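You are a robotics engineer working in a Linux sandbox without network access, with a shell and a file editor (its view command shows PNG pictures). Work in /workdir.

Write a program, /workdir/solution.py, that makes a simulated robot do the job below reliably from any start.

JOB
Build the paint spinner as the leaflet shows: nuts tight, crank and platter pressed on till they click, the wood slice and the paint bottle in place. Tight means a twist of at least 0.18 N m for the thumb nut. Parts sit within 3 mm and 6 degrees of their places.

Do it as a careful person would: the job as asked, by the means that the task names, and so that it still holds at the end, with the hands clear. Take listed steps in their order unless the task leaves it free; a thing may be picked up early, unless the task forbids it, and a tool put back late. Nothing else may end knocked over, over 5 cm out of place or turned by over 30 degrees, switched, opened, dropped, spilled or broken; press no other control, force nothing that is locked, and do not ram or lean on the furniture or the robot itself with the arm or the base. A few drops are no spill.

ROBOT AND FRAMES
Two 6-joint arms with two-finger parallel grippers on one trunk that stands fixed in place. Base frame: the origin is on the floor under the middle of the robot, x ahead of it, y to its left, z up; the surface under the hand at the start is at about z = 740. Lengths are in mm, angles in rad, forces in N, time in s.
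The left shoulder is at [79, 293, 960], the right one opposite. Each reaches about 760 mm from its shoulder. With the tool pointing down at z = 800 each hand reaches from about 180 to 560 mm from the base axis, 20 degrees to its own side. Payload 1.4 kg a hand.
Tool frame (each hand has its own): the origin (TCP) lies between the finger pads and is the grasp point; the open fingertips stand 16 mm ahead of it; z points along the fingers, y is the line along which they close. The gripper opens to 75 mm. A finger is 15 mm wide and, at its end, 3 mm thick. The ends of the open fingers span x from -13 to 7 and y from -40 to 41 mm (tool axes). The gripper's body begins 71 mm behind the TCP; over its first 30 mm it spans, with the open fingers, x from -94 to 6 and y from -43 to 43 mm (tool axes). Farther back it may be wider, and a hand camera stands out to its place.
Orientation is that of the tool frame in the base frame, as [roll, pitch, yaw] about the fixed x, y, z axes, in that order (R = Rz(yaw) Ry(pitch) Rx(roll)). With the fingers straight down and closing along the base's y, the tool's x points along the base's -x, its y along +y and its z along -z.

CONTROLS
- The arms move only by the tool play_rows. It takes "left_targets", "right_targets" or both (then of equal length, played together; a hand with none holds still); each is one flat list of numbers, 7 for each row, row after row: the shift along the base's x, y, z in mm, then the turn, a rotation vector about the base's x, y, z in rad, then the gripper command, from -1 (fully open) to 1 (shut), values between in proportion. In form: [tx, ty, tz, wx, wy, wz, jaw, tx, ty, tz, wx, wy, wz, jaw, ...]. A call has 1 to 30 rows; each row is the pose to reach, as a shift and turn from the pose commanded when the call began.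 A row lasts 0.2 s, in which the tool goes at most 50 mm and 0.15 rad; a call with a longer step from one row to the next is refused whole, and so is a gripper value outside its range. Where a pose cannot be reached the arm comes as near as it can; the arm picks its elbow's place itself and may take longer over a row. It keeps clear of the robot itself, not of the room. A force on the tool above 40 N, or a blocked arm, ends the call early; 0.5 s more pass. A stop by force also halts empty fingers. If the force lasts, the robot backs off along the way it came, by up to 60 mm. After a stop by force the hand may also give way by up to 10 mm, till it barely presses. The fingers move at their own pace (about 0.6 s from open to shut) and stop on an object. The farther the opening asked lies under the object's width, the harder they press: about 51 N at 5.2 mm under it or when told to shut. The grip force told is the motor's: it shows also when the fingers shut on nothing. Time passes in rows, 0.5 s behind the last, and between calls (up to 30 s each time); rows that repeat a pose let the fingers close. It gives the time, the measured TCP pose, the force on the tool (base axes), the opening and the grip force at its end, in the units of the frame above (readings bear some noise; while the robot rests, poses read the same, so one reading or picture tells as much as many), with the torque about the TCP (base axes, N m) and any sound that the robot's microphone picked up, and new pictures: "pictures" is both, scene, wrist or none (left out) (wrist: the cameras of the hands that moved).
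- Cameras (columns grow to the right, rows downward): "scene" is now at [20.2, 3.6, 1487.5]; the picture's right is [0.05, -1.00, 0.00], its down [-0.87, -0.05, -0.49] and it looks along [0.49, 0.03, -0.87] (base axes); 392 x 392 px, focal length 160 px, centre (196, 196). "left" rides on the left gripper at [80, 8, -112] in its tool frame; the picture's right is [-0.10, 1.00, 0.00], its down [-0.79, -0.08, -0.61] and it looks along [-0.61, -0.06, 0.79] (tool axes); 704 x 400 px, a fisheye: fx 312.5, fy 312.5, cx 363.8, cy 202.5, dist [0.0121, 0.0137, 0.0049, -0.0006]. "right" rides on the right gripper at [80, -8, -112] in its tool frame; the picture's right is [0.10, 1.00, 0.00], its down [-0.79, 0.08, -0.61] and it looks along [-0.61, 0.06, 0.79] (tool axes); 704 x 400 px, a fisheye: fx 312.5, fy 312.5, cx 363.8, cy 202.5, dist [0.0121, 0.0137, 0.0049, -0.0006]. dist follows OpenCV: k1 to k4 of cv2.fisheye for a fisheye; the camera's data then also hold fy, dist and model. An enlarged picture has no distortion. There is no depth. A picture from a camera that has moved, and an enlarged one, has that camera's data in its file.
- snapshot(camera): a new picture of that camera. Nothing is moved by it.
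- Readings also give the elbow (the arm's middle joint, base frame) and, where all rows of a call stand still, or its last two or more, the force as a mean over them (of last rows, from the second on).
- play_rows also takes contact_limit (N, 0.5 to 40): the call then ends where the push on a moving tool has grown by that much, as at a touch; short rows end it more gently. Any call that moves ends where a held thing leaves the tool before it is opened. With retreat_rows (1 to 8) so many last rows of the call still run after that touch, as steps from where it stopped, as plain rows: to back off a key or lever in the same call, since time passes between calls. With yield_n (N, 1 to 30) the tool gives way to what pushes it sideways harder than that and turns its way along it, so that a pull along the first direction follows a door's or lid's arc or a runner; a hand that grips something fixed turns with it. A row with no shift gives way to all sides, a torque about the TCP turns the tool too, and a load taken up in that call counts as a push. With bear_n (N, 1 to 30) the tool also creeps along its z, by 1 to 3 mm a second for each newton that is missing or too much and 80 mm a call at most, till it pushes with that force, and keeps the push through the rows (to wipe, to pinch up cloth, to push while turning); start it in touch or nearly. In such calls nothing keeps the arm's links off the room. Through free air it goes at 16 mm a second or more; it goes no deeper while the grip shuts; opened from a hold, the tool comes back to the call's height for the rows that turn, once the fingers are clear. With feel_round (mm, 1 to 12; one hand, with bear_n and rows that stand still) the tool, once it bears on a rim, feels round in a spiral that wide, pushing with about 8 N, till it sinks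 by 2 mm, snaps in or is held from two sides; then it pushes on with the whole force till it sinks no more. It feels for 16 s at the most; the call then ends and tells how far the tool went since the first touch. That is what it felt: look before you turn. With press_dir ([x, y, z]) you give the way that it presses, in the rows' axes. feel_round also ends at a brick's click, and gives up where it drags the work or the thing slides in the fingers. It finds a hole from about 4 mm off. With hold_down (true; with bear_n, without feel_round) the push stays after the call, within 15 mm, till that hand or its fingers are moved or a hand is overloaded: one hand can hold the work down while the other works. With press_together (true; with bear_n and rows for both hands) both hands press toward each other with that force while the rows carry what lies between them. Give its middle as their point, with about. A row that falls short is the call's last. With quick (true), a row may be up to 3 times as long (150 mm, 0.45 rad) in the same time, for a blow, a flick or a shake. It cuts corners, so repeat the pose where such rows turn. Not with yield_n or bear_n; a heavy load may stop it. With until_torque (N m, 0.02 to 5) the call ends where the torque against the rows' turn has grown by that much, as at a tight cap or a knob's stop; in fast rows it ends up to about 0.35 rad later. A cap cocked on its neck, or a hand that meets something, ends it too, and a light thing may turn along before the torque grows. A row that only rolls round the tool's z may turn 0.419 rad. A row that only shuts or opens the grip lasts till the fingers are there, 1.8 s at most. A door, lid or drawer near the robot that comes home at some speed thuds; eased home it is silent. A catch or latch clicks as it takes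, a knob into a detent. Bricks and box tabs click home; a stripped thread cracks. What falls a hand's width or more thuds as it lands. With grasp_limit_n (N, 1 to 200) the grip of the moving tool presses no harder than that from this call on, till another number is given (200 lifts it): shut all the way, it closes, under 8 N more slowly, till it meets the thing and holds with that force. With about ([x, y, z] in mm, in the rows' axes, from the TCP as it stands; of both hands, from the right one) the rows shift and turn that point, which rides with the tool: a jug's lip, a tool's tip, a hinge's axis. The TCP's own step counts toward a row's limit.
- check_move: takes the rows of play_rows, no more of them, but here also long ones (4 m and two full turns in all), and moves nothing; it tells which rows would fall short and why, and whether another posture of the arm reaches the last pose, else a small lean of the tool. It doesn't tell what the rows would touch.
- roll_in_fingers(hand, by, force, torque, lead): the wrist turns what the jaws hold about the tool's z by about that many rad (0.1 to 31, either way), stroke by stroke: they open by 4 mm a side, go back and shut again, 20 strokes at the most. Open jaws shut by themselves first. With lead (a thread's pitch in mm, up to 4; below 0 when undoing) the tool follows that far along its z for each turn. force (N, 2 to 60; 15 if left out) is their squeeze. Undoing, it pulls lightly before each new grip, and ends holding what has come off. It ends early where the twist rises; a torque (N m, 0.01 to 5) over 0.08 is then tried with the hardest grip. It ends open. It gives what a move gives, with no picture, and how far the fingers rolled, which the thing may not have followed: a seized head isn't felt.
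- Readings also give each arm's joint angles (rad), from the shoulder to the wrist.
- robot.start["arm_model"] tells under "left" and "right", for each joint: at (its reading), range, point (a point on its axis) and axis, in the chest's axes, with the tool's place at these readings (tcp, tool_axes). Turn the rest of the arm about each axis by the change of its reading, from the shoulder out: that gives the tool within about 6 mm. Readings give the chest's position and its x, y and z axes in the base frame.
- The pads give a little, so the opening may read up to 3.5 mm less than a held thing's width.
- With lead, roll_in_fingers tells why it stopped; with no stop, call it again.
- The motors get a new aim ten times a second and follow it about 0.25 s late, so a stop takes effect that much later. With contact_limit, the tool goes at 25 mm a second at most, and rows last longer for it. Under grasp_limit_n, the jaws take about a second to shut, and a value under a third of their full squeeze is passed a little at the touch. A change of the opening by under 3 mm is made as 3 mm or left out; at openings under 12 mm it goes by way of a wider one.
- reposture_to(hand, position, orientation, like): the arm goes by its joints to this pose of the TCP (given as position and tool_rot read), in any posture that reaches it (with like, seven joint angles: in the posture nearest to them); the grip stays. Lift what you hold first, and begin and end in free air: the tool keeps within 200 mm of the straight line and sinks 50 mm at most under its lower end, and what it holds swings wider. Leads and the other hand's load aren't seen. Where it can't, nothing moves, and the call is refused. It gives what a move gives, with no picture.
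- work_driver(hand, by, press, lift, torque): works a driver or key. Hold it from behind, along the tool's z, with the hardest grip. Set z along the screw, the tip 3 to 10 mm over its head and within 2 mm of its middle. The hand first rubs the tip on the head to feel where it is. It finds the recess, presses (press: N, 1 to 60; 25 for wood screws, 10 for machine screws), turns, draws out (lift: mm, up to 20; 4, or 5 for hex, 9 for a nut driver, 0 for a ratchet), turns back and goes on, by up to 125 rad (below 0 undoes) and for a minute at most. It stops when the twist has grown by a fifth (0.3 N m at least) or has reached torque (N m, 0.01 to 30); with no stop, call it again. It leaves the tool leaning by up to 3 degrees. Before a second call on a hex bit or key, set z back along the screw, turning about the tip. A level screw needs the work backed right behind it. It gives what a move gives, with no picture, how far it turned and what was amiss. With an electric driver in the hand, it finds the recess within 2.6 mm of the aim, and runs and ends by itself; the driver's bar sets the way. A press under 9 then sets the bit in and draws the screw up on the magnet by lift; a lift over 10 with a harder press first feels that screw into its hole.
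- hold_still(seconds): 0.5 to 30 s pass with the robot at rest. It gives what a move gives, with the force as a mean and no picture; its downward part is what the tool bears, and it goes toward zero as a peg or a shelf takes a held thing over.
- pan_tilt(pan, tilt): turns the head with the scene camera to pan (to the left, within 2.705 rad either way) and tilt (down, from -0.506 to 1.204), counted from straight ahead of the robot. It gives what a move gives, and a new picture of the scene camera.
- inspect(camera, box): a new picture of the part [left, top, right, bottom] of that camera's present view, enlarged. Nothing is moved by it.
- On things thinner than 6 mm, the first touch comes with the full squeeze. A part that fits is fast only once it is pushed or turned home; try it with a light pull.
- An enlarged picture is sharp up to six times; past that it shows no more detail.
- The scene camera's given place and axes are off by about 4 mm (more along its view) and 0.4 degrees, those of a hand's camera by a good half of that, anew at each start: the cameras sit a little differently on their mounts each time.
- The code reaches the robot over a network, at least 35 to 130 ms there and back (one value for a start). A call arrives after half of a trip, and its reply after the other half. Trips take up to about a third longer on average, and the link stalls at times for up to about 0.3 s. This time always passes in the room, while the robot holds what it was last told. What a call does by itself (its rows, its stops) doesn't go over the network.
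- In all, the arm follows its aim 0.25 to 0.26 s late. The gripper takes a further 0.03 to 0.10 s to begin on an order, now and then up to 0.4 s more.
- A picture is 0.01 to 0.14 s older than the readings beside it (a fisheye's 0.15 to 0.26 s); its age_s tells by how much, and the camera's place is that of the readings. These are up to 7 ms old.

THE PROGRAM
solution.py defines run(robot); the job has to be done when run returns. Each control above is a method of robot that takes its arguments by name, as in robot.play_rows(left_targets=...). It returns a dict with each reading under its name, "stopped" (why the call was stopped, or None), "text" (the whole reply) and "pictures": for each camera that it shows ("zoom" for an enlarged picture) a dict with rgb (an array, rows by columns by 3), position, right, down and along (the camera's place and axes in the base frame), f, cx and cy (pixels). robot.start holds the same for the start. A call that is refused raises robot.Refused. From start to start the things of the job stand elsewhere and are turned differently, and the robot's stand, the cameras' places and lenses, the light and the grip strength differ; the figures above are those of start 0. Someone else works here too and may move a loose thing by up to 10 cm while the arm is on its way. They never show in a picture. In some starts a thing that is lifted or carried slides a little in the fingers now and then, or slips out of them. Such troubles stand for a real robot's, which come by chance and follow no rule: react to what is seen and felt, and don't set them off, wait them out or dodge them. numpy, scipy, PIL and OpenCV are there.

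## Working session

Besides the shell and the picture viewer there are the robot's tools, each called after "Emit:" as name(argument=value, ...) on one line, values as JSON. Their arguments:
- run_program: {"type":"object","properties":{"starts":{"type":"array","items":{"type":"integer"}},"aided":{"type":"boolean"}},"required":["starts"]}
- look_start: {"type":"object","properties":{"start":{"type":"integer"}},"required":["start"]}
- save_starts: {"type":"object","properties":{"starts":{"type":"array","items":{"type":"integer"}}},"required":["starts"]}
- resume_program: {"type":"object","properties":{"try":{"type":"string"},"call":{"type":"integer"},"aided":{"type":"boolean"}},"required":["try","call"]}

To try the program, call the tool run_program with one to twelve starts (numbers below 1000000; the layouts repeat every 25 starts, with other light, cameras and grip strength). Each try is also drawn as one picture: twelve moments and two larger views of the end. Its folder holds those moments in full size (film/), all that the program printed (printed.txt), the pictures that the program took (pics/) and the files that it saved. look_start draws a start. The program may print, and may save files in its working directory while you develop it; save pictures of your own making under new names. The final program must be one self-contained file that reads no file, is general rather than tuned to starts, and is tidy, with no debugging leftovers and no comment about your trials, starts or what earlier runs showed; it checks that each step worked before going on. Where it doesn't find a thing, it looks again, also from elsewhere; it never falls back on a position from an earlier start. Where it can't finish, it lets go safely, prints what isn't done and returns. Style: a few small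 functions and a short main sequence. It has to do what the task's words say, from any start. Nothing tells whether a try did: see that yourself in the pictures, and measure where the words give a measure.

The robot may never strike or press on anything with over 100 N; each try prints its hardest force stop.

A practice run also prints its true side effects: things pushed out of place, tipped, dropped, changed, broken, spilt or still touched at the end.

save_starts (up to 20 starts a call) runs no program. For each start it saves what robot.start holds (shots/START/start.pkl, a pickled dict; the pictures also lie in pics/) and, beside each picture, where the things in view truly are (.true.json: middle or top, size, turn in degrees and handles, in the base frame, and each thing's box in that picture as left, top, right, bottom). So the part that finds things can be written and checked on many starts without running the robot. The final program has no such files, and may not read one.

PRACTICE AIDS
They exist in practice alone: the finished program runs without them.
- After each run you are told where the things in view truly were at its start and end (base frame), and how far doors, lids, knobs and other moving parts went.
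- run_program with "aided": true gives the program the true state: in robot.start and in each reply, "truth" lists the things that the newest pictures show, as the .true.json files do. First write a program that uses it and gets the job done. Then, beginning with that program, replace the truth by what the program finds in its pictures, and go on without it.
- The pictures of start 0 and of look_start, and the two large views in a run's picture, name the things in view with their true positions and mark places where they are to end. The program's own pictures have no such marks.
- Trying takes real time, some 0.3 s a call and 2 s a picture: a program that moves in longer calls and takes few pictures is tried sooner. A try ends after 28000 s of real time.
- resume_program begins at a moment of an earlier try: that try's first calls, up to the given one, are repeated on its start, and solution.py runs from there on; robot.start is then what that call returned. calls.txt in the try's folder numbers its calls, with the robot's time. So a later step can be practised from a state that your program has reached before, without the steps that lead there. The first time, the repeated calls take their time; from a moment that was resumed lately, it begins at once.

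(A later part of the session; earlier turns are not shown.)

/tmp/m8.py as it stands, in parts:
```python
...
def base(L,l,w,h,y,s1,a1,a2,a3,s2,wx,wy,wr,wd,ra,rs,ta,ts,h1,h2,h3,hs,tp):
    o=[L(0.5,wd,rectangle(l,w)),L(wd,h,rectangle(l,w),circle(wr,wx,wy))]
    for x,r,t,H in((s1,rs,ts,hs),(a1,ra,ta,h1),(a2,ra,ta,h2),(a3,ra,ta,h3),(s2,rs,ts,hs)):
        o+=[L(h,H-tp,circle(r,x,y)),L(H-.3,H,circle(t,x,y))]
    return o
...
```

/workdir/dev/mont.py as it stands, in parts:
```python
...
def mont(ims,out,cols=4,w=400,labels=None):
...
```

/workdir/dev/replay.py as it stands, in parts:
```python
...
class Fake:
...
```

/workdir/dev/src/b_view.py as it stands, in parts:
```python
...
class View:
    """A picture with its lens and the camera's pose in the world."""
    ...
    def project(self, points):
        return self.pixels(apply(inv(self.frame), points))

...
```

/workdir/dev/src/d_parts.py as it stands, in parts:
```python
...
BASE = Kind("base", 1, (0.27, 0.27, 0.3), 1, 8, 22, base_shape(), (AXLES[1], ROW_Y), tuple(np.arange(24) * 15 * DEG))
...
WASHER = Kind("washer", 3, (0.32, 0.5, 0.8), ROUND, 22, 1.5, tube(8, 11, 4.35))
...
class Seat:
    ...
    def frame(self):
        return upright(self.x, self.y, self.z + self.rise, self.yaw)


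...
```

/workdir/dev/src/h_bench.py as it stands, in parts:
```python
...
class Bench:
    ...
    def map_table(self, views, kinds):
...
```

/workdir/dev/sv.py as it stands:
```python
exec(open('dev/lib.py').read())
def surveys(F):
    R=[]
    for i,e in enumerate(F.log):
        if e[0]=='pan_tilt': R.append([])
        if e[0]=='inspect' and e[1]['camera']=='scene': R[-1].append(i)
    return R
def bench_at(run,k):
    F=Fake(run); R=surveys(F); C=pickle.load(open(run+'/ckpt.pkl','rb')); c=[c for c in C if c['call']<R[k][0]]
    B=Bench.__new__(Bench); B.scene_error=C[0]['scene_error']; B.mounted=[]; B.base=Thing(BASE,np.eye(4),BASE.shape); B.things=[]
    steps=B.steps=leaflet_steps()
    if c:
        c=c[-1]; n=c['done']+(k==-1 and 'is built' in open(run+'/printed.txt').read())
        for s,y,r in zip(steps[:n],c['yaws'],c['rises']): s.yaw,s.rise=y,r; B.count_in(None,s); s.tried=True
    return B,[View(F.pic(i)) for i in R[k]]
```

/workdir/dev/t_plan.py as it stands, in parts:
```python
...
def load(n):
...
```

```bash
cd /workdir; grep -hE "TRIAL|felt|after|IS |TEXT|  up|SETBACK|SEATED|CARRY" runs/019_start8/notes.txt | cut -c1-330 | sed 's/  */ /g' | tail -52
```

```text
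 13 CARRY cover left 0.00 False [428.2 91.1] [500. 390.] 8.03
 41 CARRY base left 20.00 False [551. 105.5] [461. 85.5] 1.76
 85 CARRY platter right 51.00 False [701.5 -59.9] [ 420. -420.] 11.66
 113 CARRY small gear left 51.00 False [731.9 126.6] [540. 270.] 11.27
 170 CARRY washer left 0.00 True [440.7 303.7] [443.5 41.4] 1.61
 209 SEATED washer [-0.3 -0.4 -0.1] 0.80 0.53 0.59
 210 CARRY small gear left 0.00 True [542.7 269.5] [443.5 41.6] 1.54
 242 SEATED small gear [ 0.2 0.2 -0.8] 0.18 -0.28 0.57
 243 CARRY platter right 0.00 True [ 426.1 -422.8] [443.5 41.5] 2.09
 274 TRIAL 0 [-0. -0. 0.] [-0.4 0.1 5.2] [0.2, 0.7, 3.9]
 275 TEXT the right tool went since the first touch: [0.2, 0.1, 0.0]
 275 felt 3 8 [-0.2 1.1 3.5] [-2.3, -3.6, 8.6] 17.10
 276 after [0.1 1.3 3.7] [-2.3, -3.0, 7.7]
 279 IS [ 0.5 -1.3 6.6] [0.3 1.4 6.6]
 280 up [-4.5 1.8 8.2] [-1.9, -3.7, 1.0]
 311 TRIAL 1 [ 1.4 -0.5 0. ] [ 0.4 -1.2 -3.1] [-0.2, 0.5, 5.5]
 314 IS [-0.9 0.3 -1.6] [ 0.6 -0.8 -1.6]
 315 up [ 0.9 -1.4 10.8] [-1.4, -1.2, -1.4]
 328 TRIAL 2 [1.5 2. 0. ] [0.3 0.8 4.2] [0.6, -0.4, 8.4]
 329 TEXT the right tool went since the first touch: [0.7, -0.6, 0.1]
 329 felt 4 8 [ 3.5 -1.1 4.3] [-1.5, -0.8, 8.8] 16.70
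 330 after [ 3.5 -1.1 4.2] [-2.6, -1.1, 9.0]
 333 IS [-0.9 -1.3 6.2] [1.4 0.6 6.2]
 334 up [-1.9 -4.5 7.9] [-2.8, -1.8, -0.7]
 358 TRIAL 3 [ 1.4 -0.5 0. ] [ 0.7 -1.5 4.8] [1.4, 2.1, 8.0]
 359 TEXT the right tool went since the first touch: [-0.6, -0.6, -0.1]
 359 felt 2 5 [ 0.7 -3. 4.6] [-0.6, -0.7, 5.3] 16.70
 360 after [ 0.8 -3. 4.5] [-0.4, -0.2, 5.4]
 363 IS [-0.3 1.2 6.1] [-0.3 -1.2 6.1]
 364 up [-7.2 -6.4 13. ] [2.0, 2.7, 0.4]
 384 TRIAL 4 [-0.6 1.4 0. ] [-0.8 0.9 4.1] [-2.2, -1.2, 6.0]
 385 TEXT the right tool went since the first touch: [0.7, -0.6, 0.0]
 385 felt 4 5 [ 1.6 -1.3 4.3] [-3.9, -2.4, 5.0] 16.70
 386 after [ 1.6 -1.2 4.2] [-2.0, -1.8, 5.1]
 389 IS [-1.3 0.2 6.2] [ 1.1 -0.8 6.2]
 390 up [-0.7 -3.2 12.3] [-1.2, -2.3, -0.3]
 403 TRIAL 5 [-2.2 1.2 0. ] [-1. -0.2 4.6] [-1.0, -0.2, 7.5]
 404 TEXT the right tool went since the first touch: [-0.6, -2.3, -0.2]
 404 felt 6 6 [-1.4 -2.3 4.6] [1.8, 2.2, 6.6] 16.80
 405 after [-1.2 -2.4 4.4] [1.5, 1.5, 6.1]
 408 IS [-0.5 1.6 6. ] [-0.3 -1.7 6. ]
 409 up [-12.2 -13.5 7.7] [0.8, -0.6, -0.1]
 443 SEATED platter [-0.4 0.1 4.7] 0.68 -1.64 0.00
 443 SETBACK the platter does not sit well
```

```bash
cd /workdir; for r in 8 17 14 2; do echo == $r; grep -hE "DRAG|on top|dragged|NO FIX|left the|SETBACK|CARRY" runs/019_start$r/notes.txt | cut -c1-130 | sed 's/  */ /g' | head -24; done
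```

```text
== 8
 13 CARRY cover left 0.00 False [428.2 91.1] [500. 390.] 8.03
 41 CARRY base left 20.00 False [551. 105.5] [461. 85.5] 1.76
 85 CARRY platter right 51.00 False [701.5 -59.9] [ 420. -420.] 11.66
 113 CARRY small gear left 51.00 False [731.9 126.6] [540. 270.] 11.27
 140 DRAG washer left 45.00 [742.4 469.8] [-97. -24.1 0. ]
 154 on top [ 3.5 1.3 -1.9] [-3.1, -1.2, 1.6]
 156 dragged [-95.8 -26.3 -9.6] [2.1, 0.3, -1.3]
 170 CARRY washer left 0.00 True [440.7 303.7] [443.5 41.4] 1.61
 210 CARRY small gear left 0.00 True [542.7 269.5] [443.5 41.6] 1.54
 243 CARRY platter right 0.00 True [ 426.1 -422.8] [443.5 41.5] 2.09
 443 SETBACK the platter does not sit well
== 17
 13 CARRY cover left 20.00 False [473.9 -37.8] [560. 180.] 10.54
 39 CARRY washer left 20.00 False [548.5 96.1] [520. 300.] 7.67
 65 CARRY base right 30.00 False [594.5 -88.4] [464.5 -28.4] 2.40
 114 DRAG wood slice right 45.00 [727.8 -86.7] [-95.3 -30.4 0. ]
 127 on top [ 4.8 1.3 -0.7] [1.1, 1.5, 0.2]
 129 dragged [-96.2 -31.1 -13.3] [2.5, 0.5, -1.8]
 144 CARRY washer left 20.00 True [520. 301.] [462. -82.8] 3.81
 179 CARRY small gear left 20.00 True [462.9 148.7] [461.9 -82.7] 3.72
 215 CARRY platter right 30.00 True [ 639.8 -293.3] [461.9 -82.7] 6.20
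 387 DRAG wood slice right 45.00 [728.2 -86.6] [-95.3 -30.4 0. ]
 403 on top [ 5.7 2.4 -2.3] [-1.2, -0.1, 2.2]
 405 dragged [-95. -30.1 -17.3] [2.5, 0.5, -0.3]
 419 DRAG wood slice right 45.00 [729.2 -86.4] [-95.3 -30.4 0. ]
 436 on top [ 5.9 2.4 -3. ] [-5.2, -2.0, 3.2]
 438 dragged [-95.7 -30.7 -17.9] [2.7, 0.4, -0.3]
 452 DRAG wood slice right 45.00 [729.5 -86. ] [-95.3 -30.4 0. ]
 469 on top [ 6.2 3.1 -2.6] [-3.5, -1.3, 2.6]
 471 dragged [-95.7 -31.4 -18.2] [1.3, -0.1, 0.8]
 485 DRAG wood slice right 45.00 [730.1 -85.9] [-95.3 -30.4 0. ]
 501 on top [ 6. 2.9 -2.1] [-0.7, -1.1, 3.1]
 503 dragged [-94.4 -30.9 -17.6] [2.7, 0.3, 0.0]
 517 DRAG wood slice right 45.00 [730.3 -85.9] [-95.3 -30.4 0. ]
 534 on top [ 5.4 1.9 -2.8] [-6.5, -2.5, 4.1]
 536 dragged [-95.1 -30.5 -17.6] [2.6, 1.3, -1.6]
== 14
 13 CARRY cover left 0.00 False [362.6 81.3] [360. 420.] 9.01
 42 CARRY base left 10.00 False [483.6 94.4] [433.6 74.4] 1.40
 84 CARRY washer left 0.00 True [309.1 123.4] [421. 18.2] 1.74
 116 CARRY large gear left 0.00 True [428.4 562.7] [420.9 18.6] 1.59
 132 TEXT stopped in row 5 (left hand): the held thing left the tool; the commanded pose is now the measured one
 132 SETBACK stopped in row 5 (left hand): the held thing left the tool; the commanded pose is now the measured one
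 146 CARRY large gear left 10.00 True [431.4 564.1] [420.9 18.2] 1.93
 186 DRAG crank left 35.00 [637.8 44.6] [-91.5 40.4 0. ]
 196 on top [ 2. -0.7 -1.7] [-1.1, -0.4, 3.0]
 198 dragged [-86.1 38.1 -2.2] [1.7, -1.0, 0.0]
 212 CARRY crank left 30.00 False [569.7 76. ] [ 440. -120.] 9.24
 238 CARRY crank right 10.00 True [ 438.1 -121.1] [420.9 18.6] 2.10
 468 SETBACK the crank does not go onto its seat
 496 CARRY crank right 10.00 True [ 441.8 -118.5] [421.1 18.7] 3.49
 602 SETBACK the crank does not go onto its seat
== 2
 13 CARRY cover left 0.00 False [358.5 108.3] [460. 510.] 8.33
 32 TEXT stopped in row 4 (left hand): the held thing left the tool; the commanded pose is now the measured one
 32 SETBACK stopped in row 4 (left hand): the held thing left the tool; the commanded pose is now the measured one
 47 CARRY cover left 10.00 False [359.7 107.4] [460. 540.] 9.13
 75 CARRY base left 10.00 False [489.1 67.6] [419.1 107.6] 1.41
 119 CARRY washer left 0.00 True [332.5 523.2] [434.5 165.6] 1.63
 153 CARRY large gear left 0.00 True [508.9 353.9] [434.2 165.6] 1.36
 184 DRAG crank right 35.00 [ 600.7 -372.2] [-99.1 13.2 0. ]
 197 on top [ 2.8 -0.2 -2.8] [-1.6, 0.0, 1.9]
 199 dragged [-103.1 13.7 -12.7] [1.4, -0.3, -1.4]
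 213 SETBACK no crank is to be seen
 224 SETBACK no crank is to be seen
```

```bash
cd /workdir; for r in 17 14; do echo == $r; grep -hE "TRIAL|felt|IS |TEXT|SETBACK|SEATED| sink|circled|hover" runs/019_start$r/notes.txt | awk '/TRIAL 0/{p=1} p{if($2=="hover"){h=$0}else{if(h)print h; h=""; print}}' | cut -c1-130 | sed 's/  */ /g; s/TEXT the .* tool went since the first touch//' | head -76; done; grep -A12 "DRAG" runs/019_start8/notes.txt | cut -c1-120
```

```text
== 17
 249 TRIAL 0 [-0. -0. 0.] [-0.9 -0.8 -0.9] [-0.7, 0.9, 1.1]
 252 IS [-1.1 -0.5 -0.3] [-0.7 -0.9 -0.3]
 262 hover [-0.8 -0.6 5.9] [-0. 0.2 -0.3]
 264 TRIAL 1 [ 1.4 -0.5 0. ] [ 0.6 -0.8 -1.2] [0.3, 0.9, 1.1]
 267 IS [-0.3 -0.6 -0.9] [ 0. -0.7 -0.9]
 278 hover [-0.2 -0.5 6.6] [-0. 0.2 0.1]
 280 TRIAL 2 [1.5 2. 0. ] [3.8 2.6 6.2] [-1.5, -0.9, 5.4]
 281 : [0.3, -0.4, 0.2]
 281 felt 4 8 [5.6 3.7 5.9] [-3.0, -1.4, 8.9] 17.00
 285 IS [ 7.5 -0.7 7.4] [6.9 2.9 7.4]
 311 hover [-2.8 -0.4 2.1] [-0.2 0.7 0.3]
 317 TRIAL 3 [ 1.4 -0.5 0. ] [ 1.6 -1. -2.7] [-3.6, -0.5, 8.5]
 320 IS [ 1.1 0. -1.5] [ 0.9 0.5 -1.5]
 332 hover [-0.5 -0.4 -0.5] [ 0.1 0. -0.1]
 334 TRIAL 4 [-0.6 1.4 0. ] [-0.6 2.1 -2.6] [-1.5, -1.1, 7.6]
 337 IS [ 1. 0.1 -1.6] [ 0.8 0.6 -1.6]
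 356 hover [-0.8 0.9 0.4] [0.1 0. 0.2]
 358 TRIAL 5 [-2.2 1.2 0. ] [-1.4 2.3 -2.3] [-1.0, -0.6, 5.5]
 361 IS [ 0.7 0.2 -1.6] [ 0.6 0.5 -1.6]
 380 hover [-0.3 0.8 1.5] [-0.1 -0.2 0. ]
 381 sink [ 0.4 1. -3.1] [-1.6, -1.7, 9.8]
 386 SEATED platter [-0.2 0. 0.8] 0.13 -0.20 0.75
 583 SETBACK the wood slice does not come within reach of its seat
 790 SETBACK the wood slice does not come within reach of its seat
== 14
 268 TRIAL 0 [-0. -0. 0.] [ 0.2 -1.2 5.1] [2.6, 1.4, 6.1]
 269 : [0.4, 0.1, -0.5]
 269 felt 3 8 [ 0.2 -0.2 3.7] [-4.0, -3.5, 8.3] 16.70
 273 IS [ 0.2 -0.6 5.2] [0.6 0.2 5.2]
 296 hover [-0.7 0.2 4.5] [-0.1 0.2 -0.1]
 298 TRIAL 1 [ 1.4 -0.5 0. ] [ 0.4 -1.6 6.5] [0.8, 0.7, 9.6]
 299 : [0.3, 0.0, -0.1]
 299 felt 3 8 [ 0.8 -1.5 6.1] [0.8, 1.3, 9.5] 16.80
 303 IS [-1.3 -0.5 7.5] [ 0.5 -1.3 7.5]
 315 hover [-0.8 0.7 -0.6] [ 0.9 -0.3 -0.9]
 317 TRIAL 2 [1.5 2. 0. ] [-0.4 -0.7 -1. ] [1.2, 1.0, 9.6]
 320 IS [-1.1 -0.3 -0.3] [ 0.4 -1.1 -0.3]
 332 hover [0. 0.3 2.2] [ 0.3 -0.3 -0.6]
 334 TRIAL 3 [ 1.4 -0.5 0. ] [ 1. -1.2 6.3] [1.6, 1.6, 9.7]
 335 : [-0.3, -0.4, 0.2]
 335 felt 2 5 [ 0.4 -0.9 6.5] [-2.0, -1.2, 4.1] 16.80
 339 IS [-0.8 -1.3 7.7] [ 1.3 -0.8 7.7]
 351 hover [-0.2 1.5 2.3] [ 0.4 -0.1 0.6]
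 353 TRIAL 4 [-0.6 1.4 0. ] [-1.7 0.7 6.7] [2.0, 1.2, 10.0]
 354 : [0.3, 0.0, 0.0]
 354 felt 4 5 [-1.5 0.8 6.7] [-1.0, -1.7, 6.7] 16.70
 358 IS [0.5 0.8 7.5] [-0.9 0.3 7.5]
 370 hover [-0.5 1.1 0.8] [ 0.3 0.3 -0. ]
 372 TRIAL 5 [-2.2 1.2 0. ] [-2.8 0.5 6.1] [0.1, 0.0, 8.2]
 373 : [-1.3, 1.1, 0.1]
 373 felt 6 6 [-4.3 2.2 6.5] [-2.1, -2.6, 5.7] 16.80
 377 IS [-0. 1.5 7.8] [-1.6 -0.2 7.7]
 401 hover [-2.2 -1.3 3.3] [ 0.2 0.5 -0.4]
 405 sink [ 0.5 -0.1 6.6] [1.1, 0.9, 7.2]
 406 sink [0.3 0. 6.4] [1.1, 0.4, 8.4]
 408 circled [0.8 0.1 7.1] [0.7, 1.3, 4.6]
 419 hover [0.1 0.3 3.1] [-0.1 0.2 0.2]
 420 sink [0.6 0.1 6.5] [0.8, 1.2, 9.1]
 421 sink [0.5 0. 6.1] [1.5, 1.7, 10.5]
 423 circled [0. 1.4 7. ] [2.9, 0.8, 4.3]
 433 hover [-0.6 -0. 5.8] [ 0.2 0.2 -0. ]
 434 sink [ 0.5 -1. 6.3] [1.1, -1.2, 5.8]
 435 sink [ 0.6 -1. 6. ] [0.7, 0.4, 7.8]
 437 circled [-0. 0.7 7.2] [3.6, 2.2, 5.1]
 447 hover [-0. -0.6 4.1] [0.3 0.1 0.2]
 448 sink [1.5 0.8 6.2] [0.2, 0.3, 6.6]
 449 sink [1.6 1. 6. ] [0.5, 0.8, 9.0]
 451 circled [1.1 2.1 7. ] [1.4, 1.1, 5.3]
 463 hover [-0.3 -0.6 5.7] [-0.2 0.4 0.3]
 464 sink [ 0.8 -0.8 6.9] [1.9, 1.4, 8.6]
 465 sink [ 0.8 -0.8 6.7] [2.1, 2.3, 8.8]
 467 circled [ 0.4 -0. 7.1] [-0.9, -1.4, 5.2]
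 468 SETBACK the crank does not go onto its seat
 532 hover [-0. -0.7 1.9] [ 0. 0.3 -0.3]
 533 sink [ 0.3 -0.6 5. ] [1.2, 0.3, 7.5]
 534 sink [ 0.2 -0.4 4.7] [-1.4, -0.4, 6.5]
 536 circled [-0.1 1. 5.6] [1.8, 3.6, 4.4]
 546 hover [-0.3 -0.6 3. ] [0.2 0.1 0.1]
 547 sink [ 0.3 -0.4 5.2] [1.4, 2.1, 8.0]
 548 sink [ 0.1 -0.4 4.9] [1.1, 1.7, 8.8]
 550 circled [0.4 0.5 5.8] [2.3, 2.4, 5.5]
 560 hover [-0. 1.1 3.3] [0. 0.1 1.5]
 561 sink [ 0.9 -0.3 5.7] [2.1, 1.1, 7.9]
 562 sink [ 0.9 -0.2 5.4] [1.9, 1.8, 10.8]
 564 circled [0.5 1.3 6.2] [0.5, 0.2, 5.0]
 576 hover [-0. -0.5 3.4] [0.3 0.2 0.1]
 577 sink [-0.2 -0.5 6.3] [-0.3, -0.6, 7.1]
 578 sink [-0.2 -0.6 6.1] [0.3, -0.1, 9.7]
 580 circled [ 0.3 -0.1 7.1] [1.6, 1.0, 4.6]
 597 hover [ 1.2 -0.5 5.4] [-0.2 -0.2 0.1]
 598 sink [ 0.3 -0.2 6.5] [-0.8, -0.3, 6.3]
 599 sink [ 0.3 -0.2 6.2] [1.3, 1.9, 8.7]
 601 circled [0. 1.5 7.1] [1.3, 0.2, 4.5]
 602 SETBACK the crank does not go onto its seat
 140 DRAG washer left 45.00 [742.4 469.8] [-97.  -24.1   0. ]
 144   fix 144 ((306), 316) [13.6 -1.9 -1.8] [ 3.6  0.1 -1.1]
 145   see washer [-0.1 -0.2  0.2] -0.88 ev0.77 0.86
 146   settle [-1.   0.1 -1. ] [0.1 0.2 0.2] [ 0.6 -0.3  1. ] [-0.1 -0.2 -0. ]
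 148   fix 148 ((318), 332) [13.7 -2.8 -2.4] [ 3.6  0.  -1.1]
 149   see washer [-0.2 -0.3  0.1] 1.33 ev0.76 0.85
 150   settle [-3.8 -1.  -8.5] [-0.1  1.1  0.1] [ 0.6 -0.3  1. ] [-0.1 -0.2 -0. ]
 151   settle [2.2 0.8 7.1] [ 0.1 -0.6  0.1] [-0.2 -0.5 -3.2] [-0.1  0.1 -0. ]
 152   settle [-0.4 -1.6  1.1] [-0.  -0.2 -0.3] [ 0.3 -0.4 -0.4] [-0.1 -0.  -0. ]
 153   settle [0.7 1.8 3.2] [ 0.1 -0.4  0.2] [ 0.2 -0.7 -0.2] [-0.1 -0.1 -0.1]
 154   on top [ 3.5  1.3 -1.9] [-3.1, -1.2, 1.6]
 156   dragged [-95.8 -26.3  -9.6] [2.1, 0.3, -1.3]
 169 survey 18 [451.6  89.5] -105.38
```

```bash
cd /workdir; cat > /tmp/a.py <<'E'
exec(open('dev/sv.py').read())
ims=[]
F=Fake('runs/019_start2'); R=surveys(F)
for i in R[-1]:
    v=View(F.pic(i)); p=v.project([[560,-345,754]])[0]
    if (p>30).all() and (p<np.array(v.rgb.shape[1::-1])-30).all(): ims.append(cv2.getRectSubPix(v.rgb,(110,110),tuple(map(float,p))))
ims=ims[:1]
F=Fake('runs/019_start14'); S=pickle.load(open('runs/019_start14/shots.pkl','rb'))
for l in open('runs/019_start14/notes.txt'):
    if 'SEATED large' in l: ims.append(F.pic(int(l.split()[0]))['rgb'])
for c in (273,303,320): ims.append(F.pic(c)['rgb'])
F=Fake('runs/019_start8'); ims.append(F.pic(242)['rgb'])
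mont(ims,'/tmp/o.png',3,520,['']*6)
E
python3 /tmp/a.py; ls pics start0/pics | head -30
```

```text
pics:
a.png
all0.png
all1.png
b.png
c.png
leaf.png

start0/pics:
000_left.json
000_left.png
000_right.json
000_right.png
000_scene.json
000_scene.png
```

View /tmp/o.png

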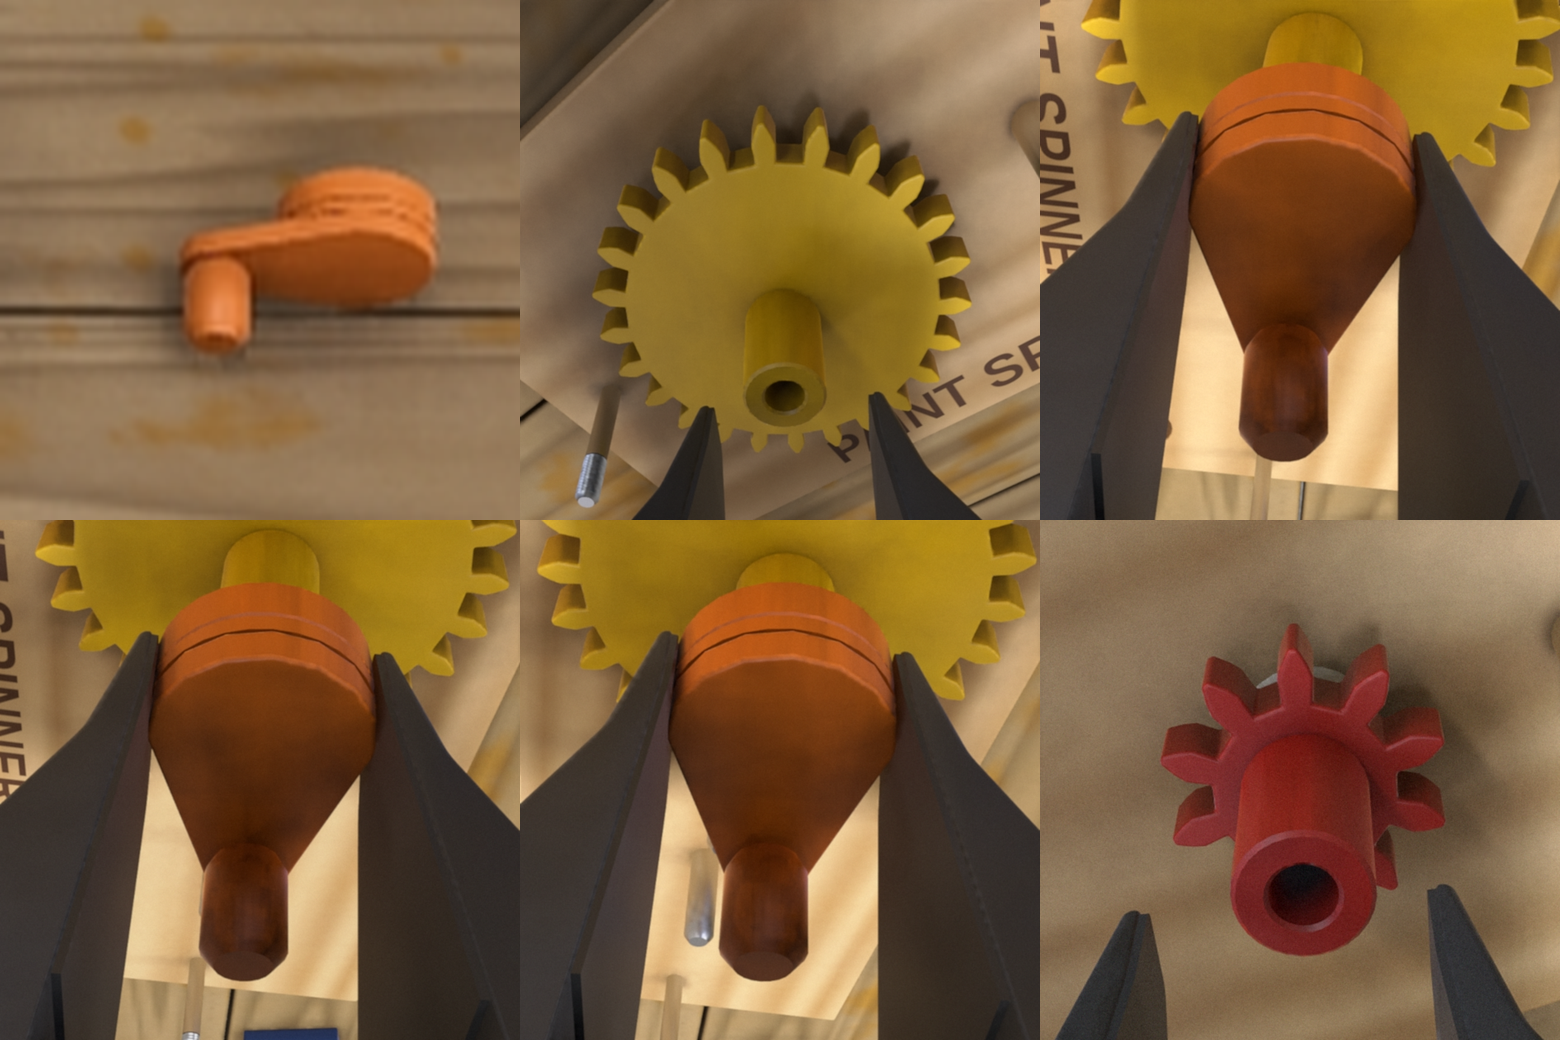

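```bash
cd /workdir; cat > /tmp/a.py <<'E'
exec(open('dev/sv.py').read())
B,V=bench_at('runs/019_start8',-1); B.mounted=[]; B.base.shape=BASE.shape
B.map_table(V,[WASHER]); print([t.frame[:2,3] for t in B.things if t.kind is WASHER])
F=Fake('runs/019_start8'); ims=[F.pic(144)['rgb'],F.pic(148)['rgb']]
for l in open('runs/019_start8/notes.txt'):
    if ' fix ' in l and 85<int(l.split()[0])<100: ims.append(F.pic(int(l.split()[0]))['rgb'])
F=Fake('runs/019_start17'); ims.append(F.pic(122)['rgb'] if 0 else ims[0]*0)
mont(ims[:4],'/tmp/o.png',2,704,['']*4)
E
python3 /tmp/a.py; grep -h " fix " runs/019_start17/notes.txt | awk '$1>110 && $1<130'; grep -h "start error" runs/01[89]*/notes.txt | cut -c18- | paste - - ; sed -n '/CARRY platter right 51/,/CARRY small/p' runs/019_start8/notes.txt | cut -c1-120; python3 -c "import mujoco"
```

```text
[array([363.  , 126.23]), array([741.02, 469.08])]
 118   fix 118 ((315), 333) [ 6.6 -5.3 -2.3] [2.1 1.5 1. ]
 124   fix 124 ((267), 290) [ 6.7 -5.7 -2.5] [2.1 1.6 1. ]
left [18.9  1.5 -3. ] [ 4.5 -1.1 -1.2]	right [-3.   0.1  1.4] [-0.5 -1.1  3.1]
left [-19.7  -2.5   2.1] [-2.7 -0.6  1.6]	right [20.3  1.6 -3.1] [ 4.1 -0.7  2.9]
left [-17.2  -5.3   1.7] [-3.4  1.2 -0.9]	right [-10.    3.7   1.2] [-1.3 -2.2  1.9]
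left [ 2.8 -5.2  0.9] [ 0.5 -0.3 -2.6]	right [-7.4 -2.6  1.7] [-0.6 -2.4 -3. ]
left [ 8.7 -1.6 -1.6] [ 2.   0.7 -1.4]	right [ 0.1 -3.1  0.2] [0.1 3.4 2.2]
left [-11.4  -1.3   2.3] [-2.6 -1.4 -2.8]	right [-4.1 -9.5  3.7] [-0.7  1.1 -0.9]
left [ 3.6  6.1 -2.4] [ 0.8 -2.6  1.8]	right [ 4.3  0.5 -0.3] [ 0.9 -0.7 -3. ]
left [ 4.4 -0.6  0.7] [ 0.9  0.7 -0.7]	right [-5.7  3.3  0.7] [-0.8 -1.5 -0.6]
left [-8.3 -0.5  2.6] [-1.3  0.6  1.2]	right [-15.3   7.3   1. ] [-1.6 -2.6  2. ]
left [18.5  2.6 -1.8] [4.1 0.6 2.5]	right [ 4.3 -3.   1.4] [0.9 1.6 0.2]
left [ 0.9 -6.8  0. ] [ 1.7  2.2 -1.1]	right [-36.   -5.3   3.4] [-6.2  0.1 -2.6]
left [13.9 -0.1 -1.8] [ 2.8  0.6 -1. ]	right [7.  3.5 0.4] [0.7 0.2 4.5]
  85 CARRY platter right 51.00 False [701.5 -59.9] [ 420. -420.] 11.66
  89   fix 89 ((160), 162) [ 8.5 -0.8 -1. ] [1.3 0.2 4.7]
  90   see platter [ 0.3 -0.2 -0.2] -0.19 ev0.59 0.73
  91   settle [-0.9 -0.2 -2.5] [ 0.   0.3 -0.1] [0. 0. 0.] [0. 0. 0.]
  94   fix 94 ((70), 70) [ 8.3 -0.8 -1.4] [1.2 0.2 4.7]
  95   see platter [-0.3 -0.1 -0. ] 2.61 ev0.51 0.74
  96   settle [ 1.5 -1.  -1. ] [ 0.3 -0.1  0. ] [0. 0. 0.] [0. 0. 0.]
  97  width 56.10 51.80 [-3.1, -0.5, 1.4]
  99   fix 99 ((29), 29) [ 7.1  3.4 -0.8] [ 1.4 -0.2  4.8]
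 100   see platter [-1.5  3.6  0.1] -1.76 ev0.32 0.63
 100  picked [-1.4  0.4 -0.3] [ 1.2 -0.4  1. ]
 104   fix 104 ((294), 305) [6.5 3.5 0.3] [0.9 0.5 4.5]
 105   grasp [-0.3 -0.1  0.5] [ 0.1 -0.1 -0.2] 0.66 56.10
 106   settle [ 4.4 -0.4  3.3] [-0.4 -0.8  0. ] [0. 0. 0.] [0. 0. 0.]
 107   settle [-0.7  0.   0. ] [ 0.1 -0.1 -0.1] [ 0.9 -0.1  0.7] [-0.1 -0.2  0. ]
 112   fix 112 ((205), 212) [6.  2.3 0.3] [1.  0.5 4.4]
 113   see platter [ 0.2 -0.7 -0.3] -0.79 ev0.58 0.80
 113 CARRY small gear left 51.00 False [731.9 126.6] [540. 270.] 11.27
```

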